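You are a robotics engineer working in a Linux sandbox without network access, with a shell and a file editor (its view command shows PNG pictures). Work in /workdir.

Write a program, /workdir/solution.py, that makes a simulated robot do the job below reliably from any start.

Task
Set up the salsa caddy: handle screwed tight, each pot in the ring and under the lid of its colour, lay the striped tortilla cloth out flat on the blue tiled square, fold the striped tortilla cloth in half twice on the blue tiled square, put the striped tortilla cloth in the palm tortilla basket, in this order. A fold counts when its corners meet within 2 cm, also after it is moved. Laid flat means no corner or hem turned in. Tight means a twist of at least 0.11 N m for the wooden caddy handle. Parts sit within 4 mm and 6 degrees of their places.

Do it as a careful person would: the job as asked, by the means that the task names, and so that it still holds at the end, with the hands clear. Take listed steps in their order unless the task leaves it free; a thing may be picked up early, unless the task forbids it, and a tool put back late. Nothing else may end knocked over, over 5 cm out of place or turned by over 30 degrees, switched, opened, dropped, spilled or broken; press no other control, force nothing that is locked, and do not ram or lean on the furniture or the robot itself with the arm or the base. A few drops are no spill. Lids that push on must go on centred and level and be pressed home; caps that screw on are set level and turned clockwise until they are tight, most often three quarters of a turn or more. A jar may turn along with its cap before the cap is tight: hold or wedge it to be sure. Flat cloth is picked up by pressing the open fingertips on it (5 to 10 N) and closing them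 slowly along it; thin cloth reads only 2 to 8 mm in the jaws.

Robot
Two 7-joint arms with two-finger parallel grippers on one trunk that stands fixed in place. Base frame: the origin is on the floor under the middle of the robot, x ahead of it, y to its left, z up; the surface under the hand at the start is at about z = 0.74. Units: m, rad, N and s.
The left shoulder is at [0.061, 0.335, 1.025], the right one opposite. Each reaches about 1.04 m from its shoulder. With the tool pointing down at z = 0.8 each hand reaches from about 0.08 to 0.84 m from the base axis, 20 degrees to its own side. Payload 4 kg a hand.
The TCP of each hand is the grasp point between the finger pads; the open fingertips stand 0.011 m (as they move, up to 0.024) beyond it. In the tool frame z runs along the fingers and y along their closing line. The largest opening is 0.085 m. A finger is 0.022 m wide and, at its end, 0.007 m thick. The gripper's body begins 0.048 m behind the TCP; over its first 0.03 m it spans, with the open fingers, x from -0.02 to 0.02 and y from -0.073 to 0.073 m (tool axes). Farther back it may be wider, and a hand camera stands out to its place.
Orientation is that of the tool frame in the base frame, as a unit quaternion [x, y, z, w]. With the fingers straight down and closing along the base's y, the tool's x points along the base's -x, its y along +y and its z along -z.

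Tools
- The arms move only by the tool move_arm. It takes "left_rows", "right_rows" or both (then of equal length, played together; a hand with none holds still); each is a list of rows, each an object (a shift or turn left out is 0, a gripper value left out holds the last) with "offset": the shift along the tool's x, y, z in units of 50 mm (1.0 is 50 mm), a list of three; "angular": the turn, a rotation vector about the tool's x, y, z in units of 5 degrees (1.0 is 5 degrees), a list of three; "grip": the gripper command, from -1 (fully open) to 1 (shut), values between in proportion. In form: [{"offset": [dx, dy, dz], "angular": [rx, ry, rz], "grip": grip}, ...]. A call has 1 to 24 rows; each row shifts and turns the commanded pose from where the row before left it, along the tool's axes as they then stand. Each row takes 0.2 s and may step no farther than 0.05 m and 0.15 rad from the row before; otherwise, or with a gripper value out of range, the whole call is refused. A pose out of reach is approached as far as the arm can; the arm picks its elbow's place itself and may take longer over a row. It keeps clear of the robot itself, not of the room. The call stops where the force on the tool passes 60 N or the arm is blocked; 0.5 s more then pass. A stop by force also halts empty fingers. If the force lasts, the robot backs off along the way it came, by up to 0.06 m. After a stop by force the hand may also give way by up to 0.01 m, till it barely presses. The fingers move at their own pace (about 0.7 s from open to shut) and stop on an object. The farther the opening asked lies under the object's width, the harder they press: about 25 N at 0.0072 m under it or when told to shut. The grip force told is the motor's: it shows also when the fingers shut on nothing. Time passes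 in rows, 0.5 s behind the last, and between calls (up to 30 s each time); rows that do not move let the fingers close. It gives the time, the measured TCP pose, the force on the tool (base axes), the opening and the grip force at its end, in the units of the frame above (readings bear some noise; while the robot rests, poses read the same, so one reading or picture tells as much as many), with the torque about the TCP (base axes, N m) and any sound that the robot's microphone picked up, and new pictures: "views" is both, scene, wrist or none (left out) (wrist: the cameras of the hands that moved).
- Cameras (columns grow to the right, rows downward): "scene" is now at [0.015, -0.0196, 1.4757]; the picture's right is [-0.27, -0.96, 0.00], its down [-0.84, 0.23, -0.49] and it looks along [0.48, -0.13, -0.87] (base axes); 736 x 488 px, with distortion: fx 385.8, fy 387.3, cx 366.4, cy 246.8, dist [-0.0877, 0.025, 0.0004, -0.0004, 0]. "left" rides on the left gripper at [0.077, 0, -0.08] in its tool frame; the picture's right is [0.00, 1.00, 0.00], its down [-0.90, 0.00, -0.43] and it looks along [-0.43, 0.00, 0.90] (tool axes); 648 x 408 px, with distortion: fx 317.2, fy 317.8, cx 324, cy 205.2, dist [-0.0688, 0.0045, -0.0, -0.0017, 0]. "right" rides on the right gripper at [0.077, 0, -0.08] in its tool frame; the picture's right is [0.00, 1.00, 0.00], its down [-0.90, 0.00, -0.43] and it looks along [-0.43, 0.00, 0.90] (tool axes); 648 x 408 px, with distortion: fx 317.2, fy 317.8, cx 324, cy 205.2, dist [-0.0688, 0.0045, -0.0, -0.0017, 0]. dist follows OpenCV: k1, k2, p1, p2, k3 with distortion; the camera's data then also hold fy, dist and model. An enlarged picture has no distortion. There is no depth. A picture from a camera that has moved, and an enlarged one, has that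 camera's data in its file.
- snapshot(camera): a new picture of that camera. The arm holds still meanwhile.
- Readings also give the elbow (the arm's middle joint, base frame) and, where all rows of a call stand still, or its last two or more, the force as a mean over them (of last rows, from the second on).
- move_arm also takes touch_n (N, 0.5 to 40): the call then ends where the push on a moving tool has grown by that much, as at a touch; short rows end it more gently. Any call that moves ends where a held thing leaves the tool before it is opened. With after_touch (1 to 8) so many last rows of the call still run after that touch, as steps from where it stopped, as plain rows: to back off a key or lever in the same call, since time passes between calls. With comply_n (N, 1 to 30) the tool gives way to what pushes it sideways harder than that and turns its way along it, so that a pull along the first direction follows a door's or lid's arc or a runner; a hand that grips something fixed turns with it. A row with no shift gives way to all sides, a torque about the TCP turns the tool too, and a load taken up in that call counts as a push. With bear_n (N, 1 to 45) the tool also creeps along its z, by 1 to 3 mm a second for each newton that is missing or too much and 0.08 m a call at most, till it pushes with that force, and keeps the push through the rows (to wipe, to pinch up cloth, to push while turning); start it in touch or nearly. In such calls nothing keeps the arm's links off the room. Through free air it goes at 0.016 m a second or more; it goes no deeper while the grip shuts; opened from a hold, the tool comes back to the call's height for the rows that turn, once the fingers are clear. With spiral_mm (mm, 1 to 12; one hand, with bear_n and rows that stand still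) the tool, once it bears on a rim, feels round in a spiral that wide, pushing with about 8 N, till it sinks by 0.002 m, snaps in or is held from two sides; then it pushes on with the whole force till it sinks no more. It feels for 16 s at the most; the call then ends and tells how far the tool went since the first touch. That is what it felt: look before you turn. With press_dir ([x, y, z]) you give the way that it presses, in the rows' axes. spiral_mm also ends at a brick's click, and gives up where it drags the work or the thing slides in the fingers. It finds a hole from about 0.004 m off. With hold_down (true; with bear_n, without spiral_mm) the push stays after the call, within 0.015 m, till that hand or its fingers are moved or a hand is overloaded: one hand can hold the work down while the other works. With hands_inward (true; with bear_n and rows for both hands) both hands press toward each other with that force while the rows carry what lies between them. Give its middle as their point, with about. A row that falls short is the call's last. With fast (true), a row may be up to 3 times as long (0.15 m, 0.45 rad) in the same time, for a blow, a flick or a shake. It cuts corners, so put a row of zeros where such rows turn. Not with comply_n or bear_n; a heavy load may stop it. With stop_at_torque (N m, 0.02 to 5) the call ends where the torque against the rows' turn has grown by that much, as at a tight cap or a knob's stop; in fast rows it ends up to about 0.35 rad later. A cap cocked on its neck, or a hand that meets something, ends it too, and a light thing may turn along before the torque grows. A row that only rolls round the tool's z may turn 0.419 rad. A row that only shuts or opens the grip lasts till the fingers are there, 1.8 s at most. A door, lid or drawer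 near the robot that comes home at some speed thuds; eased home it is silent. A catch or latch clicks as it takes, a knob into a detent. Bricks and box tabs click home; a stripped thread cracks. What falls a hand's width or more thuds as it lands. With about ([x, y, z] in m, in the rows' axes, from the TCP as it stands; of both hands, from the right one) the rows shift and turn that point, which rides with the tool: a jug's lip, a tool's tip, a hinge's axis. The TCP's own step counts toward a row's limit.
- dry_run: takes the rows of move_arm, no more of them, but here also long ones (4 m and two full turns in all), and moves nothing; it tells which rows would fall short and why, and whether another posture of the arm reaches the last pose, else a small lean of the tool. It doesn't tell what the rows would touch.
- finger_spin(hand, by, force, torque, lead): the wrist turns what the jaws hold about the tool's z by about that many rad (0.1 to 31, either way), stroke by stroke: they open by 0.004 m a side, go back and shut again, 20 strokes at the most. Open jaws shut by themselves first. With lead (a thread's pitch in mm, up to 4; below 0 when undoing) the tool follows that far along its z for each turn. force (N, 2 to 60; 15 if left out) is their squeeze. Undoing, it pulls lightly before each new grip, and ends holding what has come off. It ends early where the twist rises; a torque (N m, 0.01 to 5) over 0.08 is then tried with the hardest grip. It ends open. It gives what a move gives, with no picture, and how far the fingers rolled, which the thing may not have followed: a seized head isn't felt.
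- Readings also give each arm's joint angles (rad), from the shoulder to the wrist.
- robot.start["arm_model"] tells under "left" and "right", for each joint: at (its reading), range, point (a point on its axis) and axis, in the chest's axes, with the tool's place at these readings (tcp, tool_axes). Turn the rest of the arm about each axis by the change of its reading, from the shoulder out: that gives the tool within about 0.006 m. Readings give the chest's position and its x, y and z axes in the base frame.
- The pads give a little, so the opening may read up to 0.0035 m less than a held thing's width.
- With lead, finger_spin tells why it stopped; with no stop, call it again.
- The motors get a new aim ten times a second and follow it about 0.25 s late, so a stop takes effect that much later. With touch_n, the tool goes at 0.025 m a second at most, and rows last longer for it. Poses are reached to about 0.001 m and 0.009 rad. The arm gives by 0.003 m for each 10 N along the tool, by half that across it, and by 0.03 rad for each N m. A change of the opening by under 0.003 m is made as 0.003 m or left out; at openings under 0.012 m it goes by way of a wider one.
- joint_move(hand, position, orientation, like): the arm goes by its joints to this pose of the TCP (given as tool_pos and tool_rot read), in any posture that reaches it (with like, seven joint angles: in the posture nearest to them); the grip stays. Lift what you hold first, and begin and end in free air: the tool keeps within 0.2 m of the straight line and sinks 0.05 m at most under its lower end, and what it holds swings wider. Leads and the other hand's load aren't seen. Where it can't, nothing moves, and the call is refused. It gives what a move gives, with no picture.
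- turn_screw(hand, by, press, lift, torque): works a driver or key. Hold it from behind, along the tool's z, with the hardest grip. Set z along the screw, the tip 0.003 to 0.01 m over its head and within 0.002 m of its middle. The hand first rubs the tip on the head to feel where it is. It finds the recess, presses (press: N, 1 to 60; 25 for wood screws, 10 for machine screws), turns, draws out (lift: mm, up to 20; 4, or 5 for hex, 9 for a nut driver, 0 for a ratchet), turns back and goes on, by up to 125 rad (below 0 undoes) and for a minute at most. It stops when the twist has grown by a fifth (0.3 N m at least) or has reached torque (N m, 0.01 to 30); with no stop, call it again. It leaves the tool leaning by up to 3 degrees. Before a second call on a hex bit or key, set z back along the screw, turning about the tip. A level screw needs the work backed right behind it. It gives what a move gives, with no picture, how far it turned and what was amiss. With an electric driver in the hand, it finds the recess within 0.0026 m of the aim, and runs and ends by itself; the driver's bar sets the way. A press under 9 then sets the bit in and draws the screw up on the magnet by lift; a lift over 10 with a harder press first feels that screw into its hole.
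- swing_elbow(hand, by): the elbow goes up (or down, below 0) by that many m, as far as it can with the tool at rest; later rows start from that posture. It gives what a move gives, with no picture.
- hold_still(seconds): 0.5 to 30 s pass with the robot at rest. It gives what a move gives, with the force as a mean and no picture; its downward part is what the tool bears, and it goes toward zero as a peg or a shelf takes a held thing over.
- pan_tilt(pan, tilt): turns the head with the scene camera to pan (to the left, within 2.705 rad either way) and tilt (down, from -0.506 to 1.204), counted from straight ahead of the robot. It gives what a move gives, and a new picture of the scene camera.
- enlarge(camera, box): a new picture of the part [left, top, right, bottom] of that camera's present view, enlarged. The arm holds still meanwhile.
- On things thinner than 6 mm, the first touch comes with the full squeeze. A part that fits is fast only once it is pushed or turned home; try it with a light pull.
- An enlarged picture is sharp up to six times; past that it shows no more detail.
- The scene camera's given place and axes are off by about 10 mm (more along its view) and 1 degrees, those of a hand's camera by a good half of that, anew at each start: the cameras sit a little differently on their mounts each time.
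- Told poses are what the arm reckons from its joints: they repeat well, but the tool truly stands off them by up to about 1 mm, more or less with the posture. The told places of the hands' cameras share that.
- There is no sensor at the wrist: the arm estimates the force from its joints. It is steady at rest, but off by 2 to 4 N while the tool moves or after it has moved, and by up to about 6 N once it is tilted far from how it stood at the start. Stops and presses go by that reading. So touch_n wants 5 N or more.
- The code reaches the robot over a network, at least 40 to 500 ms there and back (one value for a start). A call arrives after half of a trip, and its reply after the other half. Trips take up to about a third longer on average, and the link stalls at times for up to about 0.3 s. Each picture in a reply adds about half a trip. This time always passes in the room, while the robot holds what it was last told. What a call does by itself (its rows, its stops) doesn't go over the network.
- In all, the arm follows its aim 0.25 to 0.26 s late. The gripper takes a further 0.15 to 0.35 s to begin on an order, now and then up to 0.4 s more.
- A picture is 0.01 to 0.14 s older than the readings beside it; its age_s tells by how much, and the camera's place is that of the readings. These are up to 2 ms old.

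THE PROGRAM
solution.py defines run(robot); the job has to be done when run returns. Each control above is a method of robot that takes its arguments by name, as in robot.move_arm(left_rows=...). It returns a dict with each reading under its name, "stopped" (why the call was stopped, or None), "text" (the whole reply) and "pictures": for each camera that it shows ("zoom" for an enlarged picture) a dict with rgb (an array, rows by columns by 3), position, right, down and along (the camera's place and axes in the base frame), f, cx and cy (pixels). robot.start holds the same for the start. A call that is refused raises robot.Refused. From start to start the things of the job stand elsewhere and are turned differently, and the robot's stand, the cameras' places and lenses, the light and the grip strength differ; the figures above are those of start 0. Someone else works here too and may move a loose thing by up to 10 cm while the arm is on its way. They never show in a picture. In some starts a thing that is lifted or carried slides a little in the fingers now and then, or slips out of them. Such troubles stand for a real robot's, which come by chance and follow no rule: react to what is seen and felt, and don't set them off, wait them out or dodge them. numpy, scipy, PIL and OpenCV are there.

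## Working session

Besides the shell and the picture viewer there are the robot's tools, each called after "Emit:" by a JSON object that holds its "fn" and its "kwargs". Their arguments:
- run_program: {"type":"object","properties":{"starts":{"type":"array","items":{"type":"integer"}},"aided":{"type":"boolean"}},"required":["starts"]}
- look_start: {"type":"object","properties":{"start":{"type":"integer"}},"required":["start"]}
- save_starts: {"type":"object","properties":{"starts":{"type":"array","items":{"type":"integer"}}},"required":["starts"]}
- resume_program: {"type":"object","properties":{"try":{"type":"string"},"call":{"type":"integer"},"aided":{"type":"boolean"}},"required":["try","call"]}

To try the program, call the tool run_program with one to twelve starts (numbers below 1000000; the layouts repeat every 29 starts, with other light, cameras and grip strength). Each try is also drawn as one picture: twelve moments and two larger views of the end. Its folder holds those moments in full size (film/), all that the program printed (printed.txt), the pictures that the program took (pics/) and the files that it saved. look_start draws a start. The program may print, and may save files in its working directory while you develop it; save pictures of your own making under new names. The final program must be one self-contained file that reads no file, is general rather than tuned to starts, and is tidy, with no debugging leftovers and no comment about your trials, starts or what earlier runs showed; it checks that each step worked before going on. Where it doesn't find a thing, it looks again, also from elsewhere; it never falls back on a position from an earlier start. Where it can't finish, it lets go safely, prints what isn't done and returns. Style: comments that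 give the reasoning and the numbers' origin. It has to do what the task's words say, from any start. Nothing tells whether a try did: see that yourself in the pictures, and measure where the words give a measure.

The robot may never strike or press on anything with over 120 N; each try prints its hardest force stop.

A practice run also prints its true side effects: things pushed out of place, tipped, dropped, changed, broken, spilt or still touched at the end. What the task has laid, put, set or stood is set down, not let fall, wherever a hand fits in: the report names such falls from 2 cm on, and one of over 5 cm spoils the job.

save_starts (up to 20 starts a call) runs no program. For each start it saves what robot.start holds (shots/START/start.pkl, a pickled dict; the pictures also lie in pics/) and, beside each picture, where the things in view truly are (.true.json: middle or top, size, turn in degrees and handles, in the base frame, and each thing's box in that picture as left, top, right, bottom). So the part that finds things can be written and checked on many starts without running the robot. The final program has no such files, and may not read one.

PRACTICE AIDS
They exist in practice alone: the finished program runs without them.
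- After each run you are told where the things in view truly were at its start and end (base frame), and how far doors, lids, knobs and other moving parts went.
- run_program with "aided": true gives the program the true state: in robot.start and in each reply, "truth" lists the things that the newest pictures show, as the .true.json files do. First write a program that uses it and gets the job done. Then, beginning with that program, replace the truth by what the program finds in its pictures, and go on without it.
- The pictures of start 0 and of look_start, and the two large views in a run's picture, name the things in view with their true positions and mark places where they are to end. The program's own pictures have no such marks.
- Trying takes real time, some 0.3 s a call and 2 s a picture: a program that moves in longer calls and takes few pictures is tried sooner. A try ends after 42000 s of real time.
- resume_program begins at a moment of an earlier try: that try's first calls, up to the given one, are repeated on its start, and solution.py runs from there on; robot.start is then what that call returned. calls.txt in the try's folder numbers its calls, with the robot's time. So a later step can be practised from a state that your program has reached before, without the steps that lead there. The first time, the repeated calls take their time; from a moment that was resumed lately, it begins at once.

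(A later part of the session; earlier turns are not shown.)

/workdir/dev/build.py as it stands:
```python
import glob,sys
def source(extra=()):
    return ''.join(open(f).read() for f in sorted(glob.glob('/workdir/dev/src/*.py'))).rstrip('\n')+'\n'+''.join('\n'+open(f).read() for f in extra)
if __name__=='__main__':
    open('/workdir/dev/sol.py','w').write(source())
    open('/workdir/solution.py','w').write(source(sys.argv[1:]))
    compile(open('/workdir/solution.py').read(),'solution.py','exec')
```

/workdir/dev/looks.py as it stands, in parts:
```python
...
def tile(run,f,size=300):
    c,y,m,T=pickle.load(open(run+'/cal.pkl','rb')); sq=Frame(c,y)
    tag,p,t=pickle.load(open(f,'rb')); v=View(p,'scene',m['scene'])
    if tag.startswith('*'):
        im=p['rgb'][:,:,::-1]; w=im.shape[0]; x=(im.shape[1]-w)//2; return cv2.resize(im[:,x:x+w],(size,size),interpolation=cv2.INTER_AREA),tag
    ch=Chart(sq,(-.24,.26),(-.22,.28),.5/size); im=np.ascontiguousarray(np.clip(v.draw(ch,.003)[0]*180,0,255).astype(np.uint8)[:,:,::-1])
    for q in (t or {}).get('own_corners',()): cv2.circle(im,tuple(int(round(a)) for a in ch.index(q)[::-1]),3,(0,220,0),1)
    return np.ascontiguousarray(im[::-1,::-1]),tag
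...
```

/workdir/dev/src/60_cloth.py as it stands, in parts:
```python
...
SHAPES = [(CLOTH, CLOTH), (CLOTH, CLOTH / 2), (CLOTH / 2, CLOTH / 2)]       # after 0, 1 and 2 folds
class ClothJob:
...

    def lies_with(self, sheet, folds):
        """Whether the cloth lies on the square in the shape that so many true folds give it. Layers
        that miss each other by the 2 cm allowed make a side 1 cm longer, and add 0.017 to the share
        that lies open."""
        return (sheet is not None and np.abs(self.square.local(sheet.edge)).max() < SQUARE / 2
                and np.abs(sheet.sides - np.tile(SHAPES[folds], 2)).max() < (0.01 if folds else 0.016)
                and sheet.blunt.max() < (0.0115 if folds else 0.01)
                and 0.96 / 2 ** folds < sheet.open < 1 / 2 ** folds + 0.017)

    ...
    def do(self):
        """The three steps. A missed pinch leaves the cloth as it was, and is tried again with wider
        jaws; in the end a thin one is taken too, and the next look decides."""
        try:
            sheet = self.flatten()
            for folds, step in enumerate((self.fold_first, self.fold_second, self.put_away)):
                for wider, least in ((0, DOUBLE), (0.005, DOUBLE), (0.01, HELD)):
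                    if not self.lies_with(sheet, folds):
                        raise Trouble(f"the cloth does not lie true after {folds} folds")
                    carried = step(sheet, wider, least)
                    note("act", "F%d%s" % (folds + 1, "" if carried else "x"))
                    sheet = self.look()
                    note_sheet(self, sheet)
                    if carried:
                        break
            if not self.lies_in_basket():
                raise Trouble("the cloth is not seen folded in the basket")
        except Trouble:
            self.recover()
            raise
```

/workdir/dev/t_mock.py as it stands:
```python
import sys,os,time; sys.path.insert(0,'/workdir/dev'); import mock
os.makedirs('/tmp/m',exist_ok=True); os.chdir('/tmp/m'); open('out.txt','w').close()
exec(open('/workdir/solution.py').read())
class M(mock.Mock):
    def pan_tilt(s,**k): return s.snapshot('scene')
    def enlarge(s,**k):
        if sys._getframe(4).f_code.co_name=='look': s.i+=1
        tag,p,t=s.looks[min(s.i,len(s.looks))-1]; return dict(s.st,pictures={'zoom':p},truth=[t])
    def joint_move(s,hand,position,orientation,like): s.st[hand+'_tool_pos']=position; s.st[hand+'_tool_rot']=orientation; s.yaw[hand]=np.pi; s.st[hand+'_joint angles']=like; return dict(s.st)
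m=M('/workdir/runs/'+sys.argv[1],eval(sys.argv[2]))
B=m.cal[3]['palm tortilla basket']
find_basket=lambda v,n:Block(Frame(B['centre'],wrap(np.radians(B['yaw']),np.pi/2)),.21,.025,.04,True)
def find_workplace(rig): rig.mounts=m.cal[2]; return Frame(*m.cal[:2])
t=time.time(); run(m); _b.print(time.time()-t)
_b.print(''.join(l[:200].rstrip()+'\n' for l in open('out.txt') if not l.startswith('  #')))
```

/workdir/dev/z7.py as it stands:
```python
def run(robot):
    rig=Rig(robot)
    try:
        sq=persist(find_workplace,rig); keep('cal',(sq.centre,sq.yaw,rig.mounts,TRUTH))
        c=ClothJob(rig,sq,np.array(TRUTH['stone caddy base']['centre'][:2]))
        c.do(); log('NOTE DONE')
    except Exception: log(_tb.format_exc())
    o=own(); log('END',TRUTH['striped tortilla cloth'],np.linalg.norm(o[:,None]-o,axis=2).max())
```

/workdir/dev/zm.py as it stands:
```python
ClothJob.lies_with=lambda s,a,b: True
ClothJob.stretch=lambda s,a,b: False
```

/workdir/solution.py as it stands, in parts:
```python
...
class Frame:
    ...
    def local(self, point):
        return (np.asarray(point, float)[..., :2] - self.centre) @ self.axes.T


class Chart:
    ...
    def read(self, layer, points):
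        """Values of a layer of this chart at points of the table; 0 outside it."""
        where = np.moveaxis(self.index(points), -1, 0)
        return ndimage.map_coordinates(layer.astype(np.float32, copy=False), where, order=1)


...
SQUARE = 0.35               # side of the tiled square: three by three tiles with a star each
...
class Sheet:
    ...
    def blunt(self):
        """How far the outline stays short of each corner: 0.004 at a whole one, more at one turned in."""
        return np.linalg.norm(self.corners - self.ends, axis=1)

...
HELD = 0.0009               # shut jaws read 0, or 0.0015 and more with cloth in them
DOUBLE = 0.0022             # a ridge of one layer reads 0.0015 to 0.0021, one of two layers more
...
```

```bash
cd /workdir/dev; cat src/00_head.py src/20_motion.py src/55_grip.py src/90_main.py
```

```text
"""Set up the salsa caddy, then spread, fold and put away the tortilla cloth."""
import contextlib
import functools
import itertools

import cv2
import numpy as np
from scipy import ndimage
from scipy.optimize import least_squares
from scipy.spatial.transform import Rotation

cv2.setNumThreads(1)

TABLE = 0.74                # height of the work top, from the task
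UP = np.array([0.0, 0.0, 1.0])
HANDS = ("left", "right")
SIDE = {"left": 1, "right": -1}


class Trouble(Exception):
    """A step did not work; the message says what was seen or felt."""


class Slipped(Trouble):
    """What a hand held has left it."""


class FellShort(Trouble):
    """An arm did not get all the way to a pose."""


# ---------------------------------------------------------------- geometry

def unit(v):
    v = np.asarray(v, float)
    return v / np.maximum(np.linalg.norm(v, axis=-1, keepdims=True), 1e-12)


def dist(a, b):
    """Distance in the plane of the table."""
    return float(np.hypot(a[0] - b[0], a[1] - b[1]))


def heading(v):
    return float(np.arctan2(v[1], v[0]))


def toward(angle):
    return np.array([np.cos(angle), np.sin(angle)])


def wrap(angle, period=2 * np.pi):
    return (angle + period / 2) % period - period / 2


def above(xy, height):
    """The point that stands `height` over the table at xy."""
    xy = np.asarray(xy, float)[..., :2]
    return np.concatenate([xy, np.full(xy.shape[:-1] + (1,), TABLE + height)], axis=-1)


def turned(rotvec):
    return Rotation.from_rotvec(rotvec).as_matrix()


def rotvec_of(matrix):
    return Rotation.from_matrix(matrix).as_rotvec()


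def swing(a, b):
    """Rotation vector of the shortest turn that takes direction a to b."""
    axis = np.cross(a, b)
    return unit(axis) * np.arctan2(np.linalg.norm(axis), np.dot(a, b))


class Frame:
    """A place and a turn on the table."""

    def __init__(self, centre, yaw=0.0):
        self.centre, self.yaw = np.array(centre[:2], float), float(yaw)
        self.axes = np.array([toward(yaw), toward(yaw + np.pi / 2)])

    def world(self, local):
        return self.centre + np.asarray(local, float) @ self.axes

    def local(self, point):
        return (np.asarray(point, float)[..., :2] - self.centre) @ self.axes.T


class Chart:
    """A map of a part of the table: rows run along the frame's x, columns along its y."""

    def __init__(self, frame, x_range, y_range, cell):
        self.frame, self.cell = frame, cell
        self.origin = np.array([x_range[0], y_range[0]])
        grid = np.meshgrid(np.arange(*x_range, cell), np.arange(*y_range, cell), indexing="ij")
        self.xy = frame.world(np.stack(grid, axis=-1)).astype(np.float32)

    def point(self, row_col):
        return self.frame.world(self.origin + np.asarray(row_col, float) * self.cell)

    def index(self, point):
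        return (self.frame.local(point) - self.origin) / self.cell

    def read(self, layer, points):
        """Values of a layer of this chart at points of the table; 0 outside it."""
        where = np.moveaxis(self.index(points), -1, 0)
        return ndimage.map_coordinates(layer.astype(np.float32, copy=False), where, order=1)


def disc(radius):
    return cv2.getStructuringElement(cv2.MORPH_ELLIPSE, (2 * radius + 1, 2 * radius + 1))


def opened(mask, radius):
    return cv2.morphologyEx(mask.astype(np.uint8), cv2.MORPH_OPEN, disc(radius)) > 0


def closed(mask, radius):
    return cv2.morphologyEx(mask.astype(np.uint8), cv2.MORPH_CLOSE, disc(radius)) > 0


def grown(mask, radius):
    return cv2.dilate(mask.astype(np.uint8), disc(radius)) > 0


def main_blob(mask, weight=None):
    """The connected part of a mask that holds the most weight (the most cells, if none)."""
    labels, count = ndimage.label(mask)
    if count == 0:
        return mask
    sums = ndimage.sum(mask if weight is None else weight, labels, np.arange(1, count + 1))
    return labels == 1 + np.argmax(sums)


def outline(mask):
    """(row, column) points round the largest blob of a mask."""
    contours, _ = cv2.findContours(mask.astype(np.uint8), cv2.RETR_EXTERNAL, cv2.CHAIN_APPROX_NONE)
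    return max(contours, key=cv2.contourArea)[:, 0, ::-1]


def bounding_box(points, near_yaw=0.0):
    """Smallest rectangle round points: its frame (within 45 degrees of near_yaw) and its sides."""
    _, _, angle = cv2.minAreaRect(np.asarray(points * 1000, np.float32))
    frame = Frame((0, 0), near_yaw + wrap(np.radians(angle) - near_yaw, np.pi / 2))
    local = frame.local(points)
    low, high = local.min(axis=0), local.max(axis=0)
    return Frame(frame.world((low + high) / 2), frame.yaw), high - low


# ---------------------------------------------------------------- arms

OPEN = 0.085                # largest opening of a gripper
ROW_TIME = 0.2
CAMERA_AT = np.array([0.077, 0.0, -0.08])       # a hand's camera, in its tool frame
SHOULDER = {hand: np.array([0.06, 0.33 * SIDE[hand], 1.025]) for hand in HANDS}
WRIST_BACK = 0.31           # from the TCP back to the wrist's bend (arm_model)
WRIST_RANGE = (0.26, 0.725)     # from the shoulder: the elbow's ends give 0.243 and 0.735


def pointing_down(yaw, lean=(0, 0, 0)):
    """Tool orientation with the fingers down and closing across the direction `yaw`. The camera
    stands on the side opposite to `yaw` and looks that way. `lean` is a further rotation vector."""
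    return turned(lean) @ turned(yaw * UP) @ np.diag([-1.0, 1.0, -1.0])


def fingertips(opening):
    """How far the fingertips stand beyond the TCP: they swing on 57 mm links, from 0.024 m shut
    to 0.011 m open."""
    return 0.024 - 0.057 + np.sqrt(0.057 ** 2 - ((opening - 0.012) / 2) ** 2)


def yaw_and_lean(rot):
    lean = swing(-UP, rot[:, 2])
    return heading(-(turned(-lean) @ rot)[:, 0]), lean


def wrist_turn(hand, pos, yaw):
    """About how far from the middle of its range (+-3.05) the last joint stands at this yaw."""
    return wrap(yaw - np.pi - heading(np.asarray(pos)[:2] - SHOULDER[hand][:2]))


def within_reach(hand, place, rot, carried=(0, 0, 0), level_jaws=False):
    """The pose that has the tool's point `carried` at `place`, leaning from `rot` only as far as
    the arm's reach demands. With level_jaws it leans about the closing line, so that both
    fingertips stay at one height."""
    axis = rot[:, 1] if level_jaws else unit(np.cross(place - SHOULDER[hand], UP))
    angles = np.arange(-90, 91) * 0.01
    rots = turned(angles[:, None] * axis) @ rot
    reach = np.linalg.norm(place - rots @ np.add(carried, (0, 0, WRIST_BACK)) - SHOULDER[hand], axis=1)
    best = rots[np.argmin(1000 * np.abs(reach - np.clip(reach, *WRIST_RANGE)) + np.abs(angles))]
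    return place - best @ carried, best


def reaching(hand, pos, yaw, lean=(0, 0, 0)):
    return within_reach(hand, pos, pointing_down(yaw, lean))


def looking(hand, eye, yaw=np.pi, lean=(0, 0, 0)):
    """The pose that puts the hand's camera at `eye`. Tipped by 0.25 rad, the part of its picture
    that the fingers leave free is centred on what lies straight below; `lean` turns it from there."""
    return within_reach(hand, eye, pointing_down(yaw, lean) @ turned([0, 0.25, 0]), CAMERA_AT)


class Leg:
    """One straight stretch of a move. poses: {hand: (position, orientation) or None to stay};
    opening: of those hands' jaws, set at once, or (from, to) to go there evenly."""

    def __init__(self, poses, speed=0.22, opening=None, rows=1):
        self.poses, self.speed, self.opening, self.rows = poses, speed, opening, rows


class Rig:
    """The robot's controls, in terms of poses in the base frame."""

    def __init__(self, robot):
        self.robot, self.state = robot, robot.start
        self.mounts = {camera: np.zeros(6) for camera in ("scene",) + HANDS}
        self.head = robot.start["pictures"].get("scene")

    def call(self, control, **arguments):
        try:
            reply = getattr(self.robot, control)(**arguments)
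        except self.robot.Refused as refusal:
            raise Trouble(f"{control} was refused: {refusal}") from None
        if "left_tool_pos" in reply:
            self.state = reply
        return reply

    def pos(self, hand):
        return np.array(self.state[f"{hand}_tool_pos"])

    def rot(self, hand):
        return Rotation.from_quat(self.state[f"{hand}_tool_rot"]).as_matrix()

    def opening(self, hand):
        return self.state[f"{hand}_opening"]

    def force(self, hand):
        return np.array(self.state.get(f"{hand}_mean force", self.state[f"{hand}_ft_force"]))

    def shifted(self, hand, shift):
        return self.pos(hand) + shift, self.rot(hand)

    def raised(self, hand, height):
        """The present pose, moved up to `height` over the table if it is lower."""
        return self.shifted(hand, UP * max(0.0, TABLE + height - self.pos(hand)[2]))

    def rows(self, legs):
        """The rows of move_arm for these legs. Position, yaw and lean change evenly, and the yaw
        goes the way round that stays within the last joint's range."""
        hands = [hand for hand in HANDS if any(hand in leg.poses for leg in legs)]
        rows, now = {hand: [] for hand in hands}, {}
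        for hand in hands:
            pos, (yaw, lean) = self.pos(hand), yaw_and_lean(self.rot(hand))
            by_joint = np.pi + heading(pos - SHOULDER[hand]) - SIDE[hand] * self.state[f"{hand}_joint angles"][6]
            now[hand] = np.concatenate([pos, [by_joint + wrap(yaw - by_joint)], lean])
        for leg in legs:
            goal, count = dict(now), leg.rows
            for hand, pose in leg.poses.items():
                if pose is None:
                    continue
                yaw, lean = yaw_and_lean(pose[1])
                middle = np.pi + heading(pose[0] - SHOULDER[hand])
                yaw = now[hand][3] + wrap(yaw - now[hand][3])
                if abs(yaw - middle) > np.pi and abs(yaw - now[hand][3]) > 0.3:
                    yaw = middle + wrap(yaw - middle)
                goal[hand] = np.concatenate([pose[0], [yaw], lean])
                change = goal[hand] - now[hand]
                # The wrist keeps to the speed too: a quick lean swings the elbow, and the tool strays.
                way = max(np.linalg.norm(change[:3]), WRIST_BACK * np.linalg.norm(change[4:]))
                count = max(count, way / (leg.speed * ROW_TIME), np.linalg.norm(change[3:]) / 0.13)     # 0.15 rad is allowed
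            count = int(np.ceil(count))
            for hand in hands:
                steps = np.linspace(now[hand], goal[hand], count + 1)
                for number, (a, b) in enumerate(zip(steps, steps[1:]), 1):
                    rot = pointing_down(a[3], a[4:])
                    row = {"offset": (rot.T @ (b[:3] - a[:3]) / 0.05).tolist(),
                           "angular": (rotvec_of(rot.T @ pointing_down(b[3], b[4:])) / np.radians(5)).tolist()}
                    if leg.opening is not None and hand in leg.poses:
                        first, last = np.broadcast_to(leg.opening, 2)
                        width = first + (last - first) * number / count
                        row["grip"] = float(np.clip(1 - 2 * width / OPEN, -1, 1))
                    rows[hand].append(row)
            now = goal
        return rows

    def move(self, *legs, **options):
        """Run the legs. Returns whether a stop that was asked for (touch_n, stop_at_torque)
        ended them; any other stop, or a pose out of reach, raises Trouble."""
        rows = self.rows(legs)
        for first in range(0, len(next(iter(rows.values()))), 24):
            reply = self.call("move_arm", **{f"{hand}_rows": part[first:first + 24] for hand, part in rows.items()},
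                              **options)
            if reply["stopped"] and "asked" in reply["stopped"]:
                return True
            if reply["stopped"]:
                raise (Slipped if "left the tool" in reply["stopped"] else Trouble)(reply["stopped"])
            if "out of reach" in reply["text"]:
                raise FellShort("a pose was out of reach")
        return False

    def go(self, hand, pose=None, speed=0.22, opening=None, rows=1, **options):
        return self.move(Leg({hand: pose}, speed, opening, rows), **options)

    def home(self, hand):
        """High up beside the work, the elbow straight up, the last joint in mid-range."""
        if self.pos(hand)[2] < TABLE + 0.22:
            self.go(hand, reaching(hand, above(self.pos(hand), 0.24), *yaw_and_lean(self.rot(hand))))
        self.call("joint_move", hand=hand, position=[0.46, 0.40 * SIDE[hand], TABLE + 0.31],
                  orientation=Rotation.from_matrix(pointing_down(np.pi)).as_quat().tolist(),
                  like=[-0.17, 0.27, 0.0, 1.55, 0.0, 1.3, 0.17])

    def unwind(self, hand):
        """Work close to the shoulder winds the first joints up toward their ends; undo that."""
        angles = self.state[f"{hand}_joint angles"]
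        if abs(angles[0]) > 1.5 or abs(angles[2]) > 0.7:
            self.home(hand)

    def snap(self, camera):
        return View(self.call("snapshot", camera=camera)["pictures"][camera], camera, self.mounts[camera])

    def look_from(self, hand, xy, height, yaw=np.pi, lean=(0, 0, 0)):
        """The view of a hand's camera from this place, or from as near to it as the arm gets."""
        with contextlib.suppress(FellShort):
            self.go(hand, looking(hand, above(xy, height), yaw, lean), opening=OPEN)
        return self.snap(hand)

    def turn_head(self, xy):
        """Aim the scene camera, which stands 0.74 m over the table, at a point on it."""
        tilt = min(np.arctan2(0.74, np.hypot(*xy[:2])), 1.2)
        self.head = self.call("pan_tilt", pan=heading(xy), tilt=float(tilt))["pictures"]["scene"]
        return View(self.head, "scene", self.mounts["scene"])

    def zoom(self, xy, radius):
        """The scene camera's enlarged view of the table within `radius` of xy."""
        ring = above(xy[:2] + radius * toward(np.arange(8) * np.pi / 4).T, 0.02)
        pixels = View(self.head, "scene", self.mounts["scene"]).project(ring)
        size = np.array(self.head["rgb"].shape[1::-1])
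        low, high = np.clip(pixels.min(axis=0), 0, size - 60), np.clip(pixels.max(axis=0), 60, size)
        box = [int(value) for value in (*low, *high)]
        return View(self.call("enlarge", camera="scene", box=box)["pictures"]["zoom"], "scene", self.mounts["scene"])


# ---------------------------------------------------------------- holding the cloth

PINCH = 0.04                # opening from which flat cloth buckles up surely, in a ridge 2 cm high
HELD = 0.0009               # shut jaws read 0, or 0.0015 and more with cloth in them
DOUBLE = 0.0022             # a ridge of one layer reads 0.0015 to 0.0021, one of two layers more
CROSSED = 1.7               # the line between the hands can't turn farther: the forearms would meet
# A hand as balls (x, y, z, radius) in its tool frame, measured in pictures: fingers and their
# links, the camera and its bracket, the box opposite to that, the body and the wrist.
HAND_SHAPE = np.array([(0, 0.02, 0.008, 0.014), (0, -0.02, 0.008, 0.014), (0, 0.035, -0.025, 0.018),
                       (0, -0.035, -0.025, 0.018), (0, 0.045, -0.06, 0.025), (0, -0.045, -0.06, 0.025),
                       (0.08, 0, -0.088, 0.024), (0.06, 0, -0.125, 0.025), (-0.042, 0, -0.085, 0.026),
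                       (0, 0, -0.1, 0.045), (0, 0, -0.16, 0.05), (0, 0, -0.23, 0.06), (0, 0, -0.31, 0.07)])


def hand_balls(hand, pose):
    """The hand's balls in the base frame, and one more for the forearm, on its way to the shoulder."""
    balls = np.column_stack([pose[0] + HAND_SHAPE[:, :3] @ pose[1].T, HAND_SHAPE[:, 3]])
    return np.vstack([balls, balls[-1] + [*0.11 * unit(SHOULDER[hand][:2] - balls[-1, :2]), 0, -0.02]])


def tips_at(hand, xy, height, yaw, lean=(0, 0, 0)):
    """The pose that has the fingertips at this place; on the table, level with each other if it can be."""
    arguments = hand, above(xy, height), pointing_down(yaw, lean), (0, 0, fingertips(PINCH / 2))
    pose = within_reach(*arguments, level_jaws=height < 0.03 and abs(arguments[2][2, 1]) < 0.01)
    return pose if pose[1][2, 2] < -np.cos(0.62) else within_reach(*arguments)


def room(hand, pose, blocks):
    """The hand's gap to the blocks. A lean that lifts a fingertip off the table counts as no room."""
    gap = min(block.clearance(hand_balls(hand, pose)) for block in blocks)
    return min(gap, 0.2 - abs(pose[1][2, 1])) if (pose[0] + fingertips(0) * pose[1][:, 2])[2] < TABLE + 0.0075 else gap


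def press(rig, hands, force=7):
    """Bear on the table with the fingertips; the push takes a second or two to build up."""
    for _ in range(5):
        rig.move(Leg(dict.fromkeys(hands), rows=4), bear_n=force)
        if min(rig.force(hand)[2] for hand in hands) > force - 2:
            return


def level_with(rig, poses):
    """The poses, at the height at which the hands now bear on the table."""
    return {hand: (np.append(pos[:2], rig.pos(hand)[2]), rot) for hand, (pos, rot) in poses.items()}


def pinch(rig, goals, force=7):
    """Press on the cloth and close slowly along it, while the hands slide to their goals.
    Returns whether every hand has got some of it."""
    hands = list(goals)
    press(rig, hands, force)
    goals = level_with(rig, goals)
    for _ in range(3):
        width = max(rig.opening(hand) for hand in hands)
        try:
            rig.move(Leg(goals, opening=(width, 0), rows=width / 0.0041 + 0.1),
                     Leg(dict.fromkeys(hands), rows=5), bear_n=force)       # the squeeze lags by up to a second
            break
        except Slipped:     # a heap that gives way between the fingers is reported so too
            pass
    note("pinch", [rig.opening(hand) for hand in hands], [rig.state[hand + "_finger_force"] for hand in hands])
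    return min(rig.opening(hand) for hand in hands) > HELD


def check_hold(rig, hands):
    if min(rig.opening(hand) for hand in hands) < HELD:
        raise Slipped("the cloth slipped out of the fingers")


def station(left, right, height=0.004):
    """Where two hands stand together: x and y of their middle, the direction that has the left hand
    on its left, their distance, the height of their fingertips, and how far they lean ahead."""
    return np.array([*(left + right) / 2, wrap(heading(left - right) - np.pi / 2), dist(left, right), height, 0])


def altered(place, span=None, height=None):
    return np.array([*place[:3], place[3] if span is None else span, place[4] if height is None else height, place[5]])


def stations(frame, span, path):
    """The stations of a path that is given as (x in the frame, height) or (x, height, lean)."""
    return [np.array([*frame.world((x, 0)), frame.yaw, span, height, sum(lean)]) for x, height, *lean in path]


class Pair:
    """Both hands moving as one, their jaws closing across the line between them. Each has its
    camera on the outside or (flipped) on the inside, as suits the stations on its `route` best."""

    def __init__(self, rig, blocks, route):
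        self.rig, self.blocks, self.place = rig, blocks, route[0]
        options = []
        for self.flips in itertools.product((0, np.pi), repeat=2):
            gaps, poses = zip(*map(self.stand, route))
            turns = np.unwrap([[wrist_turn(hand, pos, yaw_and_lean(rot)[0]) for hand, (pos, rot) in both.items()]
                               for both in poses], axis=0)
            options.append((min(*gaps, 0.05 * (3.15 - np.abs(turns).max())) - 1e-4 * sum(self.flips), self.flips))
        self.margin, self.flips = max(options)

    def stand(self, place):
        """The least gap and the hands' poses at a station. The hands lean about their closing
        lines, no more than keeps them 0.015 m off each other and off what stands about."""
        frame, leans = Frame(place[:2], place[2]), np.arange(-0.45, 0.46, 0.05)
        yaws = place[2] + np.add(self.flips, (-np.pi / 2, np.pi / 2))
        poses = [[tips_at(hand, frame.world((0, SIDE[hand] * place[3] / 2)), place[4], yaw,
                          lean * pointing_down(yaw)[:, 1] + place[5] * np.append(frame.axes[1], 0))
                  for lean in leans] for hand, yaw in zip(HANDS, yaws)]
        left, right = (np.array([hand_balls(hand, pose) for pose in side]) for hand, side in zip(HANDS, poses))
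        left, right = left[:, None, :, None], right[None, :, None, :]
        between = (np.linalg.norm(left[..., :3] - right[..., :3], axis=-1) - left[..., 3] - right[..., 3]).min(axis=(2, 3))
        free = np.minimum.outer(*([room(hand, pose, self.blocks) for pose in side] for hand, side in zip(HANDS, poses)))
        gaps, slant = np.minimum(np.minimum(between, free), 0.015), np.add.outer(leans ** 2, leans ** 2)
        best = np.unravel_index(np.argmax(gaps - 0.04 * slant), gaps.shape)
        return gaps[best] - 0.01 * slant[best], {hand: side[number] for hand, side, number in zip(HANDS, poses, best)}

    def glide(self, route, speed=0.13, opening=None, **options):
        legs = []
        for place in route:
            steps = np.linspace(self.place, place, 2 + int(abs(place[2] - self.place[2]) / 0.24))[1:]
            legs += [Leg(self.stand(step)[1], speed if self.place[4] > 0.055 else speed / 2, opening) for step in steps]
            self.place = place
        return self.rig.move(*legs, **options)

    def come_down(self, opening=PINCH):
        """The hands turn while they are well apart, and above the caddy's handle (0.142 m)."""
        note("pair", self.place, self.flips, self.margin)
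        if self.margin < 0:
            raise Trouble("there is no room for the hands at the cloth")
        self.glide([altered(self.place, max(self.place[3], 0.26), 0.19), altered(self.place, height=0.16),
                    altered(self.place, height=0.026), self.place], 0.2, opening)

    def lift(self, height, then):
        self.glide([altered(self.place, height=height), then])
        self.rig.move(Leg(dict.fromkeys(HANDS), rows=3))        # lets the cloth stop swinging
        note("lifted", [self.rig.opening(hand) for hand in HANDS])
        check_hold(self.rig, HANDS)

    def pinch(self, place, force=7):
        self.place = place
        return pinch(self.rig, self.stand(place)[1], force)

    def slide(self, place, force, **jaws):
        """Move with the fingertips pressed on: they grip the cloth better than the table does."""
        press(self.rig, HANDS, force)
        self.place = place
        self.rig.move(Leg(level_with(self.rig, self.stand(place)[1]), 0.04, **jaws), bear_n=force)

    def smooth_out(self, place, opening=PINCH):
        """Opening the jaws on the table draws the pinched ridge out flat."""
        with contextlib.suppress(Slipped):      # the ridge is meant to leave them
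            self.slide(place, 8, opening=(0.004, opening), rows=8)
        self.leave()

    def let_go(self, opening):
        self.rig.move(Leg(dict.fromkeys(HANDS), opening=opening, rows=4))
        self.leave()

    def leave(self):
        """The jaws open on the way up, so that no crease stays wedged between them."""
        for place, opening in ((altered(self.place, height=0.025), None), (altered(self.place, height=0.16), PINCH),
                               (altered(self.place, max(self.place[3], 0.26), 0.2), None)):
            try:
                self.glide([place], 0.2, opening)
            except Slipped:     # open fingers that come off the cloth can be reported so too
                self.glide([place], 0.2, opening)


# ---------------------------------------------------------------- the job

def find_workplace(rig):
    """Find the tiled square with the head, then use its stars to calibrate all three cameras."""
    for hand in HANDS:
        rig.home(hand)
    for aim in ((0.5, 0.0), (0.5, 0.25), (0.5, -0.25), (0.8, 0.0)):
        square = find_square(rig.turn_head(np.array(aim)))
        if square:
            break
    else:
        raise Trouble("the blue tiled square was not seen")
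    rig.turn_head(square.world((0, 0.05)))
    views = [rig.zoom(square.centre, 0.25)]
    for hand in HANDS:
        views += [rig.look_from(hand, square.world((x, y * SIDE[hand])), height, np.pi + turn * SIDE[hand])
                  for x, y, height, turn in ((0, 0.03, 0.4, 1.57), (0, 0.15, 0.36, 0), (0.04, 0, 0.3, 0),
                                             (0, -0.15, 0.36, 0), (0, 0, 0.4, -1.57))]
        rig.home(hand)
    square, rig.mounts = calibrate(views, square)
    return square


def persist(step, *arguments, tries=4):
    """Run a step, which looks anew each time, until it works."""
    for left in range(tries - 1, -1, -1):
        try:
            return step(*arguments)
        except Trouble as trouble:
            print(f"{step.__name__}: {trouble}")
            if not left:
                raise


def run(robot):
    rig = Rig(robot)
    undone = ["handle", *(f"{colour} {kind}" for kind in ("pot", "lid") for colour in COLOURS), "cloth"]
    try:
        square = persist(find_workplace, rig)
        caddy = Caddy(rig, square)
        persist(caddy.mount_handle)
        undone.remove("handle")
        for colour, kind in itertools.product(persist(caddy.order), ("pot", "lid")):
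            persist(caddy.place, kind, colour)
            undone.remove(f"{colour} {kind}")
        rig.home(caddy.hand)
        persist(ClothJob(rig, square, caddy.layout.stud).do)
        undone.remove("cloth")
    except Trouble:
        print("Not done:", ", ".join(undone))
    for hand in HANDS:
        rig.go(hand, opening=OPEN)
        rig.home(hand)
```

```bash
cd /workdir/dev; cat src/40_caddy.py
```

```text
# ---------------------------------------------------------------- setting up the caddy

# For each kind of part: its width in the jaws, the opening to come down with, and the TCP's height
# over its foot. The pads then cover a pot's upright wall, a lid's knob and the handle's head.
GRASP = {"pot": (0.057, 0.072, 0.040), "lid": (0.016, 0.036, 0.040), "handle": (0.028, 0.05, 0.104)}
# How far over its seat a part may stop and yet have gone in. The handle's bore takes the stud from
# 1.2 mm off and sinks from 14 to 5 mm, where the thread begins; rims stop a pot at 12, a lid at 6 mm.
SUNK = {"handle": 0.009, "pot": 0.003, "lid": 0.003}
TIGHT = 0.16                # N m: the task's 0.11, and more than the reading's noise on top
BRIM_TILT = 0.19            # pots are filled to 5 mm under a brim of 25 mm radius
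WRIST_LIMIT = 2.7           # of the last joint's 3.05 rad


def room_for_hand(angle):
    """How far from the mounted handle the tool's axis must stay, by the angle between its yaw and
    the way to the handle: first the hand's flat back faces it, then its knuckles, then its camera."""
    return np.interp(np.abs(wrap(angle)), [0.5, 1.2, np.pi], [0.062, 0.11, 0.14])


class Caddy:
    """Builds the caddy with the right hand, on whose side all its parts lie."""

    hand = "right"

    def __init__(self, rig, square):
        self.rig, self.square = rig, square
        self.layout, self.lidded = None, set()
        self.held = None        # the part in the jaws, in the tool's frame
        self.brimful = set()    # pots that leaned so far that their contents stand at the brim

    def survey(self):
        """Look over the table right of the square; if that fails, again from higher and wider."""
        close = [(x, y, 0.33) for x, y in ((-0.08, -0.1), (-0.1, -0.3), (-0.08, -0.5), (0.12, -0.44), (0.03, -0.3),
                                           (0.12, -0.16))]
        wide = [(x, y, 0.42) for x, y in ((0.1, 0.0), (-0.1, 0.0), (-0.05, -0.2), (-0.12, -0.4), (-0.05, -0.6),
                                          (0.14, -0.55), (0.16, -0.38), (0.14, -0.22))]
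        for stations in (close, wide):
            self.rig.unwind(self.hand)
            views = [self.rig.look_from(self.hand, self.square.world((x, y)), height) for x, y, height in stations]
            try:
                self.layout = Layout(views, Chart(self.square, (-0.26, 0.34), (-0.68, 0.12), 0.0025), self.lidded)
                return self.layout
            except Trouble:
                if stations is wide:
                    raise

    def look_closer(self, part):
        """Fit a leaning or badly seen part again, from three sides of its own axis."""
        rim, views = part.at(PROFILE[part.kind][0][1]), []
        self.rig.unwind(self.hand)
        for side in OUTWARD[::20]:
            way = unit(part.axis * [0.6, 0.6, 1] + [*0.25 * side, 0])
            x, y, _ = rim + 0.26 * way / way[2]     # nearer than x = 0.29 the arm meets the trunk
            views.append(self.rig.look_from(self.hand, (max(x, 0.29), y), 0.31, lean=swing(UP, way) / 2))
        closer = fit_leaning(views, part.kind, part.colour, rim)
        note("closer", part, closer)
        if closer.support < 0.5:
            raise Trouble(f"the {part} was not made out")
        part.foot, part.axis = closer.foot, closer.axis

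    def confirm(self, part):
        """Make sure by a new picture that nobody has moved the part since it was found."""
        again = fit_part([self.rig.snap(self.hand)], part, (0.005, 0.003, 0.002), (0.3, 0.3, *UPRIGHT[2:]))
        note("stands", part, again.support, dist(again.foot, part.foot))
        if again.support < 0.3 or dist(again.foot, part.foot) > 0.004:
            raise Trouble(f"the {part} is no longer where it was seen")

    def confirm_base(self):
        """The same for the base, whose rings the hand hides: there must be stone just inside its
        edge and none just outside. That holds on 0.8 of it, or on under 0.45 if it is 25 mm off."""
        view = self.rig.snap(self.hand)
        grey = tint(cv2.GaussianBlur(view.rgb, (0, 0), 1.5), "grey")
        inner, outer = (view.project(above(self.layout.stud[:2] + (BASE_RADIUS + margin) * OUTWARD, PLATE))
                        for margin in (-0.006, 0.009))
        clear = view.shows(outer) & (outer[:, 1] < FINGER_OUTLINE[:, 1].min())
        borne_out = clear & (view.at_pixels(inner, grey) > view.at_pixels(outer, grey) + 0.1)
        note("base", borne_out.sum(), clear.sum())
        if borne_out.sum() <= 0.58 * clear.sum():
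            raise Trouble("the base is no longer where it was seen")

    def grasp_yaw(self, part, wanted):
        """The yaw that keeps the fingers clearest of the part's neighbours and of the low side of a
        leaning pot, and the camera clear of the handle; among equally good ones, the nearest to
        the wrist turn that is wanted."""
        def merit(turn):
            closing = toward(middle + turn + np.pi / 2)
            fingers = [part.at(0.03)[:2] + side * (GRASP[part.kind][1] / 2 + 0.008) * closing for side in (-1, 1)]
            room = [dist(finger, place) - radius for finger in fingers
                    for place, radius, top in self.layout.obstacles(part) if TABLE + top > part.at(0.015)[2]]
            to_handle = self.layout.stud - part.at(0.12)
            room.append(np.hypot(*to_handle[:2]) - room_for_hand(middle + turn - heading(to_handle)))
            return ((0 if part.kind == "handle" else min(min(room), 0.03)) - 0.002 * abs(turn - wanted)
                    - 0.03 * abs(closing @ part.axis[:2]) * (part.kind == "pot"))

        middle = np.pi + heading(part.foot - SHOULDER[self.hand])
        return middle + max(np.arange(-2.2, 2.21, 0.1), key=merit)

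    def pick(self, part, wanted_turn=0.0):
        """Take a part along its own axis, and right it slowly, so that nothing slops over."""
        rig, hand = self.rig, self.hand
        width, opening, height = GRASP[part.kind]
        if part.kind != "handle" and (part.tilt > 0.1 or part.support < 0.7):
            self.look_closer(part)
        rig.unwind(hand)
        yaw = self.grasp_yaw(part, wanted_turn)
        lean = swing(UP, part.axis) * (part.tilt > 0.1)     # less than 6 degrees is the fit's noise
        pos, rot = reaching(hand, part.at(height), yaw, lean)
        near = pos - 0.045 * rot[:, 2]
        rig.move(Leg({hand: reaching(hand, above(near, 0.2), yaw)}, opening=OPEN),
                 Leg({hand: within_reach(hand, near, rot)}))
        self.confirm(part)
        rig.move(Leg({hand: None}, opening=opening), Leg({hand: (pos + 0.02 * part.axis, rot)}, 0.06))
        if rig.go(hand, (pos, rot), 0.025, touch_n=8):
            raise Trouble(f"the fingers met something on the way to the {part}")
        rig.move(Leg({hand: None}, opening=(opening, width), rows=3), Leg({hand: None}, opening=0))
        if abs(rig.opening(hand) - width) > 0.005:
            raise Trouble(f"the jaws read {rig.opening(hand):.3f} m, not the width of the {part}")
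        # The pads centre and align the part along their closing line, the tool's y.
        axis = unit(rig.rot(hand).T @ turned(lean) @ UP * [1, 0, 1])
        middle = rig.rot(hand).T @ (part.at(height) - rig.pos(hand)) * [1, 0, 1]
        self.held = Part(part.kind, part.colour, middle - height * axis, axis)
        rig.move(*(Leg({hand: self.holding_at(part.foot + lift * UP, yaw)}, 0.03) for lift in (0.009, 0.02)))
        if part.kind == "pot" and part.tilt > BRIM_TILT:
            self.brimful.add(part.colour)
            if part.colour == "white":      # stiff cream stays heaped till it is tipped 30 degrees back
                back, foot = turned(-0.56 * unit(lean)) @ UP, part.foot + 0.04 * UP
                rig.move(*(Leg({hand: self.holding_at(foot, yaw, axis)}, 0.04, rows=rows)
                           for axis, rows in ((UP, 1), (back, 1), (back, 20), (UP, 1))))

    def held_now(self):
        pos, rot, held = self.rig.pos(self.hand), self.rig.rot(self.hand), self.held
        return Part(held.kind, held.colour, pos + rot @ held.foot, rot @ held.axis)

    def holding_at(self, foot, yaw, axis=UP):
        """The pose that has the held part along an axis, with its foot at this point."""
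        lean = swing(pointing_down(yaw) @ self.held.axis, axis)
        return within_reach(self.hand, foot, pointing_down(yaw, lean), self.held.foot)

    def check_hold(self):
        if abs(self.rig.opening(self.hand) - GRASP[self.held.kind][0]) > 0.008:
            raise Trouble(f"the {self.held} slipped out of the fingers")

    def route(self, part, goal, yaw):
        """Poses that carry the held part to over `goal`: low, but clear of what it crosses,
        and round the mounted handle, which is taller than the fingers are long."""
        hand, stud, start = self.hand, self.layout.stud[:2], self.held_now().foot[:2]
        share = np.linspace(0, 1, 13)
        first = wrist_turn(hand, start, yaw_and_lean(self.rig.rot(hand))[0])
        turns = first + (wrist_turn(hand, goal, yaw) - first) * share
        yaws = turns + np.pi + np.linspace(*(heading(end[:2] - SHOULDER[hand][:2]) for end in (start, goal)), len(share))
        points = np.linspace(start, goal[:2], len(share))
        if part.kind != "handle":
            bearings = heading(start - stud) + wrap(heading(goal[:2] - stud) - heading(start - stud)) * share
            radii = np.maximum(np.linspace(dist(start, stud), dist(goal, stud), len(share)),
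                               room_for_hand(yaws - bearings - np.pi) + 0.004)
            points[1:-1] = (stud + radii[:, None] * toward(bearings).T)[1:-1]
        clear = 0.03 if part.kind == "handle" else 0.015        # the handle's head may slide 0.02 m in the jaws
        heights = [max([BOARD] + [top for place, radius, top in self.layout.obstacles(part)
                                  if dist(point, place) < radius + 0.055]) + clear for point in points]
        heights = ndimage.maximum_filter1d(heights, 3)
        heights = np.minimum(np.maximum.accumulate(heights), np.maximum.accumulate(heights[::-1])[::-1])
        return [self.holding_at(above(point, height), angle) for point, height, angle in zip(points, heights, yaws)]

    def follow(self, poses):
        speeds = 0.03 + 0.07 * np.sin(np.linspace(0, np.pi, len(poses)))      # no jolt at either end
        self.rig.move(*(Leg({self.hand: pose}, speed) for pose, speed in zip(poses, speeds)))

    def lower(self, foot, yaw):
        """Lower the held part till it touches; returns how far over `foot` its own foot stopped."""
        self.rig.go(self.hand, self.holding_at(foot - 0.006 * UP, yaw), 0.015, touch_n=6)
        return self.held_now().foot[2] - foot[2]

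    def release(self, kind):
        self.rig.go(self.hand, opening=GRASP[kind][1])
        self.held = None
        pos, rot = self.rig.shifted(self.hand, 0.035 * UP)
        self.rig.move(Leg({self.hand: within_reach(self.hand, pos, rot)}, 0.06),
                      Leg({self.hand: reaching(self.hand, above(pos, 0.2), yaw_and_lean(rot)[0])}, 0.15))

    def bring(self, part, goal, yaw):
        """Carry a part to `goal` and set it in. If that fails, as when it has slid in the fingers,
        put it back."""
        way = []
        try:
            self.pick(part, wrist_turn(self.hand, goal, yaw))
            way = self.route(part, goal, yaw)
            self.follow(way)
            self.check_hold()
            self.confirm_base()
            self.set_in(goal, yaw)
        except Trouble:
            if way and self.rig.opening(self.hand) > GRASP[part.kind][0] - 0.008:
                self.follow(way[::-1])
                self.lower(above(part.foot, 0), yaw_and_lean(way[0][1])[0])
            raise
        finally:
            self.release(part.kind)

    def cover_brimful(self, foot, yaw):
        """Like lower, for the lid of a brimful pot. Stiff cream squirts out under a lid that is
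        pressed, so that one is only entered and left to settle. Thin salsa wells out round a plug
        that creeps in, so those are shut in one short stroke."""
        if self.held.colour == "white":
            self.rig.go(self.hand, self.holding_at(foot + 0.002 * UP, yaw), 0.008)
            return 0.0
        self.rig.go(self.hand, self.holding_at(foot - 0.0045 * UP, yaw), 0.125)
        return self.held_now().foot[2] - foot[2]

    def set_in(self, goal, yaw):
        """Set the held part in at the aim or, if it lands on an edge there, on circles round it."""
        kind = self.held.kind
        put = self.cover_brimful if kind == "lid" and self.held.colour in self.brimful else self.lower
        for offset in [(0, 0), *0.0018 * OUTWARD[::10], *0.0033 * OUTWARD[::5]][:None if kind == "handle" else 7]:
            aim = goal + [*offset, 0]
            if self.rig.go(self.hand, self.holding_at(aim + 0.018 * UP, yaw), 0.025, touch_n=8):
                raise Trouble(f"the {self.held} touched too early")
            gap = put(aim, yaw)
            note("seat", self.held, offset, gap)
            if gap < SUNK[kind]:
                return
            if gap > 0.017:     # no edge is that high
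                raise Trouble(f"the {self.held} touched too early")
            self.rig.go(self.hand, self.rig.shifted(self.hand, 0.013 * UP))
            self.check_hold()
        raise Trouble(f"the {self.held} did not go into its seat")

    def tighten(self):
        """Spin the handle down its five turns of 1.25 mm thread, and prove the twist."""
        rig, hand = self.rig, self.hand
        _, opening, height = GRASP["handle"]
        pos = self.layout.handle.at(height)
        yaw = np.pi + heading(pos - SHOULDER[hand])
        rig.unwind(hand)
        rig.move(Leg({hand: reaching(hand, above(pos, 0.2), yaw)}, opening=OPEN),
                 Leg({hand: reaching(hand, pos + 0.045 * UP, yaw)}))
        try:
            self.confirm_base()
            rig.go(hand, reaching(hand, pos, yaw), 0.06, opening)
            for _ in range(6):      # a call turns about 15 rad at most
                if rig.call("finger_spin", hand=hand, by=15, force=20, torque=0.16, lead=1.25)["stopped"]:
                    if any(self.twist(angle) > TIGHT for angle in (0.03, 0.06, 0.12)):
                        return self.make_room()
            raise Trouble("the handle did not get tight")
        finally:
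            self.release("handle")

    def twist(self, angle):
        """The torque with which the handle resists a small further turn. The reading drifts while
        the arm moves, so it is taken at rest, against the reading once the jaws have let go."""
        rig, hand = self.rig, self.hand
        rig.go(hand, opening=0)
        rig.go(hand, (rig.pos(hand), turned(-angle * UP) @ rig.rot(hand)), rows=4)
        twisting = rig.state[f"{hand}_moment"][2]
        rig.go(hand, opening=GRASP["handle"][1])
        note("twist", angle, twisting - rig.state[f"{hand}_moment"][2])
        return twisting - rig.state[f"{hand}_moment"][2]

    def make_room(self):
        """If the base crowds the square, or its far ring is beyond an upright hand's reach, lift it
        aside by its handle, by less than the 5 cm allowed."""
        rig, hand, layout = self.rig, self.hand, self.layout

        def lack(shift):
            crowding = self.square.local(layout.stud + shift)[1] + BASE_RADIUS + SQUARE / 2 + 0.03
            beyond = max(dist(ring + shift, SHOULDER[hand]) for ring in layout.rings.values()) - 0.705
            blocked = any(dist(layout.stud + shift, part.foot) < BASE_RADIUS + RIM + 0.01
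                          for part in layout.loose.values())
            return max(crowding, 0) + 2 * max(beyond, 0) + (0.1 + 10 * blocked) * np.linalg.norm(shift)

        shift = min((np.append(length * way, 0) for length in (0, 0.022, 0.033, 0.044) for way in OUTWARD), key=lack)
        if lack(0 * shift) - lack(shift) > 0.01:
            rig.go(hand, opening=0)
            rig.move(*(Leg({hand: rig.shifted(hand, step)}, 0.025) for step in (0.012 * UP, shift + 0.012 * UP, shift)))

    def mount_handle(self):
        if not self.survey().handle_on:
            stud = self.layout.stud
            self.bring(self.layout.handle, stud, np.pi + heading(stud - SHOULDER[self.hand]))
            if not self.survey().handle_on:
                raise Trouble("the handle does not stand on the stud")
        self.tighten()
        self.layout = None

    def order(self):
        """The colours in the order of work. Pots that lean on the board's edge come last, when the
        others are safely shut; among them the steepest, which is nearest to running over, is first."""
        layout = self.survey()
        tilts = {colour: layout.loose.get(("pot", colour), layout.tops[colour]).tilt for colour in COLOURS}
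        return sorted(COLOURS, key=lambda colour: (tilts[colour] > BRIM_TILT, -tilts[colour]))

    def place(self, kind, colour):
        """One pot or lid; the survey that checks it also serves the next part."""
        layout = self.layout or self.survey()
        try:
            if (kind, colour) in layout.loose:
                goal = above(layout.rings[colour], SEAT[kind])
                # The hand's flat back goes toward the handle, as far as the wrist's range allows.
                yaw = heading(layout.stud - goal)
                turn = wrist_turn(self.hand, goal, yaw)
                self.bring(layout.loose[kind, colour], goal, yaw - turn + np.clip(turn, -WRIST_LIMIT, WRIST_LIMIT))
                if kind == "lid":
                    self.lidded.add(colour)
                if (kind, colour) in self.survey().loose:
                    raise Trouble(f"the {colour} {kind} is not seen in its place")
        except Trouble:
            self.layout = None
            raise
```

```bash
cd /workdir/dev; cp -r src src_092; cat ed.py; python3 - <<'E'
import re
p='src/60_cloth.py'; s=open(p).read()
s=s.replace('''                for wider, least in ((0, DOUBLE), (0.005, DOUBLE), (0.01, HELD)):
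                    if not self.lies_with(sheet, folds):
''','''                for wider, least in ((0, DOUBLE), (0.005, DOUBLE), (0.01, HELD)):
                    if not self.lies_with(sheet, folds, shrunk=wider):
''')
s=s.replace('''    def lies_with(self, sheet, folds):''','''    def lies_with(self, sheet, folds, shrunk=0.0):''')
s=s.replace('''        that lies open."""
        return (sheet is not None and np.abs(self.square.local(sheet.edge)).max() < SQUARE / 2
                and np.abs(sheet.sides - np.tile(SHAPES[folds], 2)).max() < (0.01 if folds else 0.016)
                and sheet.blunt.max() < (0.0115 if folds else 0.01)
                and 0.96 / 2 ** folds < sheet.open < 1 / 2 ** folds + 0.017)''','''        that lies open. Pinches that were given up may have `shrunk` it by so much at each side."""
        return (sheet is not None and np.abs(self.square.local(sheet.edge)).max() < SQUARE / 2
                and np.abs(sheet.sides + shrunk - np.tile(SHAPES[folds], 2)).max() < (0.01 if folds else 0.016) + shrunk
                and sheet.blunt.max() < (0.0115 if folds else 0.01)
                and (0.96 - 8 * shrunk) / 2 ** folds < sheet.open < 1 / 2 ** folds + 0.017)''')
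open(p,'w').write(s)
E
python3 build.py dbg.py z7.py zm.py && timeout 500 python3 t_mock.py 073_start130 '[5,6,6,6,7]' 2>&1 | tail -5; python3 build.py dbg.py full.py pe.py; tail -c 300 /workdir/solution.py
```

```text
def sub(f,a,b,n=1):
    p='/workdir/dev/'+(f if '/' in f or not f[0].isdigit() else 'src/'+f); s=open(p).read()
    assert s.count(a)>=1,('missing',f,a[:60])
    assert n!=1 or s.count(a)==1,('many',f,a[:60])
    open(p,'w').write(s.replace(a,b))
def between(f,a,b,new):
    p='/workdir/dev/'+(f if '/' in f or not f[0].isdigit() else 'src/'+f); s=open(p).read()
    i=s.index(a); j=s.index(b,i+1) if b else len(s)
    open(p,'w').write(s[:i]+new+s[j:])
  File "<string>", line 1743, in do
TypeError: <lambda>() got an unexpected keyword argument 'shrunk'

END {'name': 'striped tortilla cloth', 'centre': [0.412, 0.044, 0.741], 'corners': [[0.266, 0.189, 0.741], [0.271, -0.108, 0.746], [0.558, -0.096, 0.741], [0.558, 0.195, 0.741]], 'top_z': 0.748, 'own_

 if _k[0]>=LIMIT: raise Enough()
    return _lk(self)
ClothJob.look=_dlk; ROUNDS=30
def run(robot):
    try: _run(robot); log('NOTE DONE')
    except Exception: log(_tb.format_exc())
    if TRUTH: o=own(); log('NOTE act END %.0f'%(1e3*np.linalg.norm(o[:,None]-o,axis=2).max()))

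PEEK=True; REAL=4300
```

```bash
cd /workdir/dev; grep -n lambda zm.py z7.py | head; sed -i 's/lambda self,s,f:/lambda self,s,f,shrunk=0:/; s/lambda \*a: *True/lambda *a,**k:True/' zm.py z7.py; python3 build.py dbg.py z7.py zm.py && timeout 500 python3 t_mock.py 073_start130 '[5,6,6,6,7]' 2>&1 | tail -4 | cut -c1-200; python3 build.py dbg.py full.py pe.py
```

```text
zm.py:1:ClothJob.lies_with=lambda s,a,b: True
zm.py:2:ClothJob.stretch=lambda s,a,b: False
TypeError: <lambda>() got an unexpected keyword argument 'shrunk'

END {'name': 'striped tortilla cloth', 'centre': [0.412, 0.044, 0.741], 'corners': [[0.266, 0.189, 0.741], [0.271, -0.108, 0.746], [0.558, -0.096, 0.741], [0.558, 0.195, 0.741]], 'top_z': 0.748, 'own_
```

```bash
cd /workdir/dev; sed -i 's/lambda s,a,b: True/lambda s,a,b,shrunk=0: True/' zm.py; python3 build.py dbg.py z7.py zm.py && timeout 500 python3 t_mock.py 073_start130 '[5,6,6,6,7]' 2>&1 | tail -4 | cut -c1-200; python3 build.py dbg.py full.py pe.py
```

```text
Trouble: the cloth is not seen folded in the basket

END {'name': 'striped tortilla cloth', 'centre': [0.419, 0.058, 0.745], 'corners': [[0.34, -0.016, 0.753], [0.486, -0.019, 0.745], [0.492, 0.123, 0.745], [0.35, 0.132, 0.741]], 'top_z': 0.76, 'own_cor
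```

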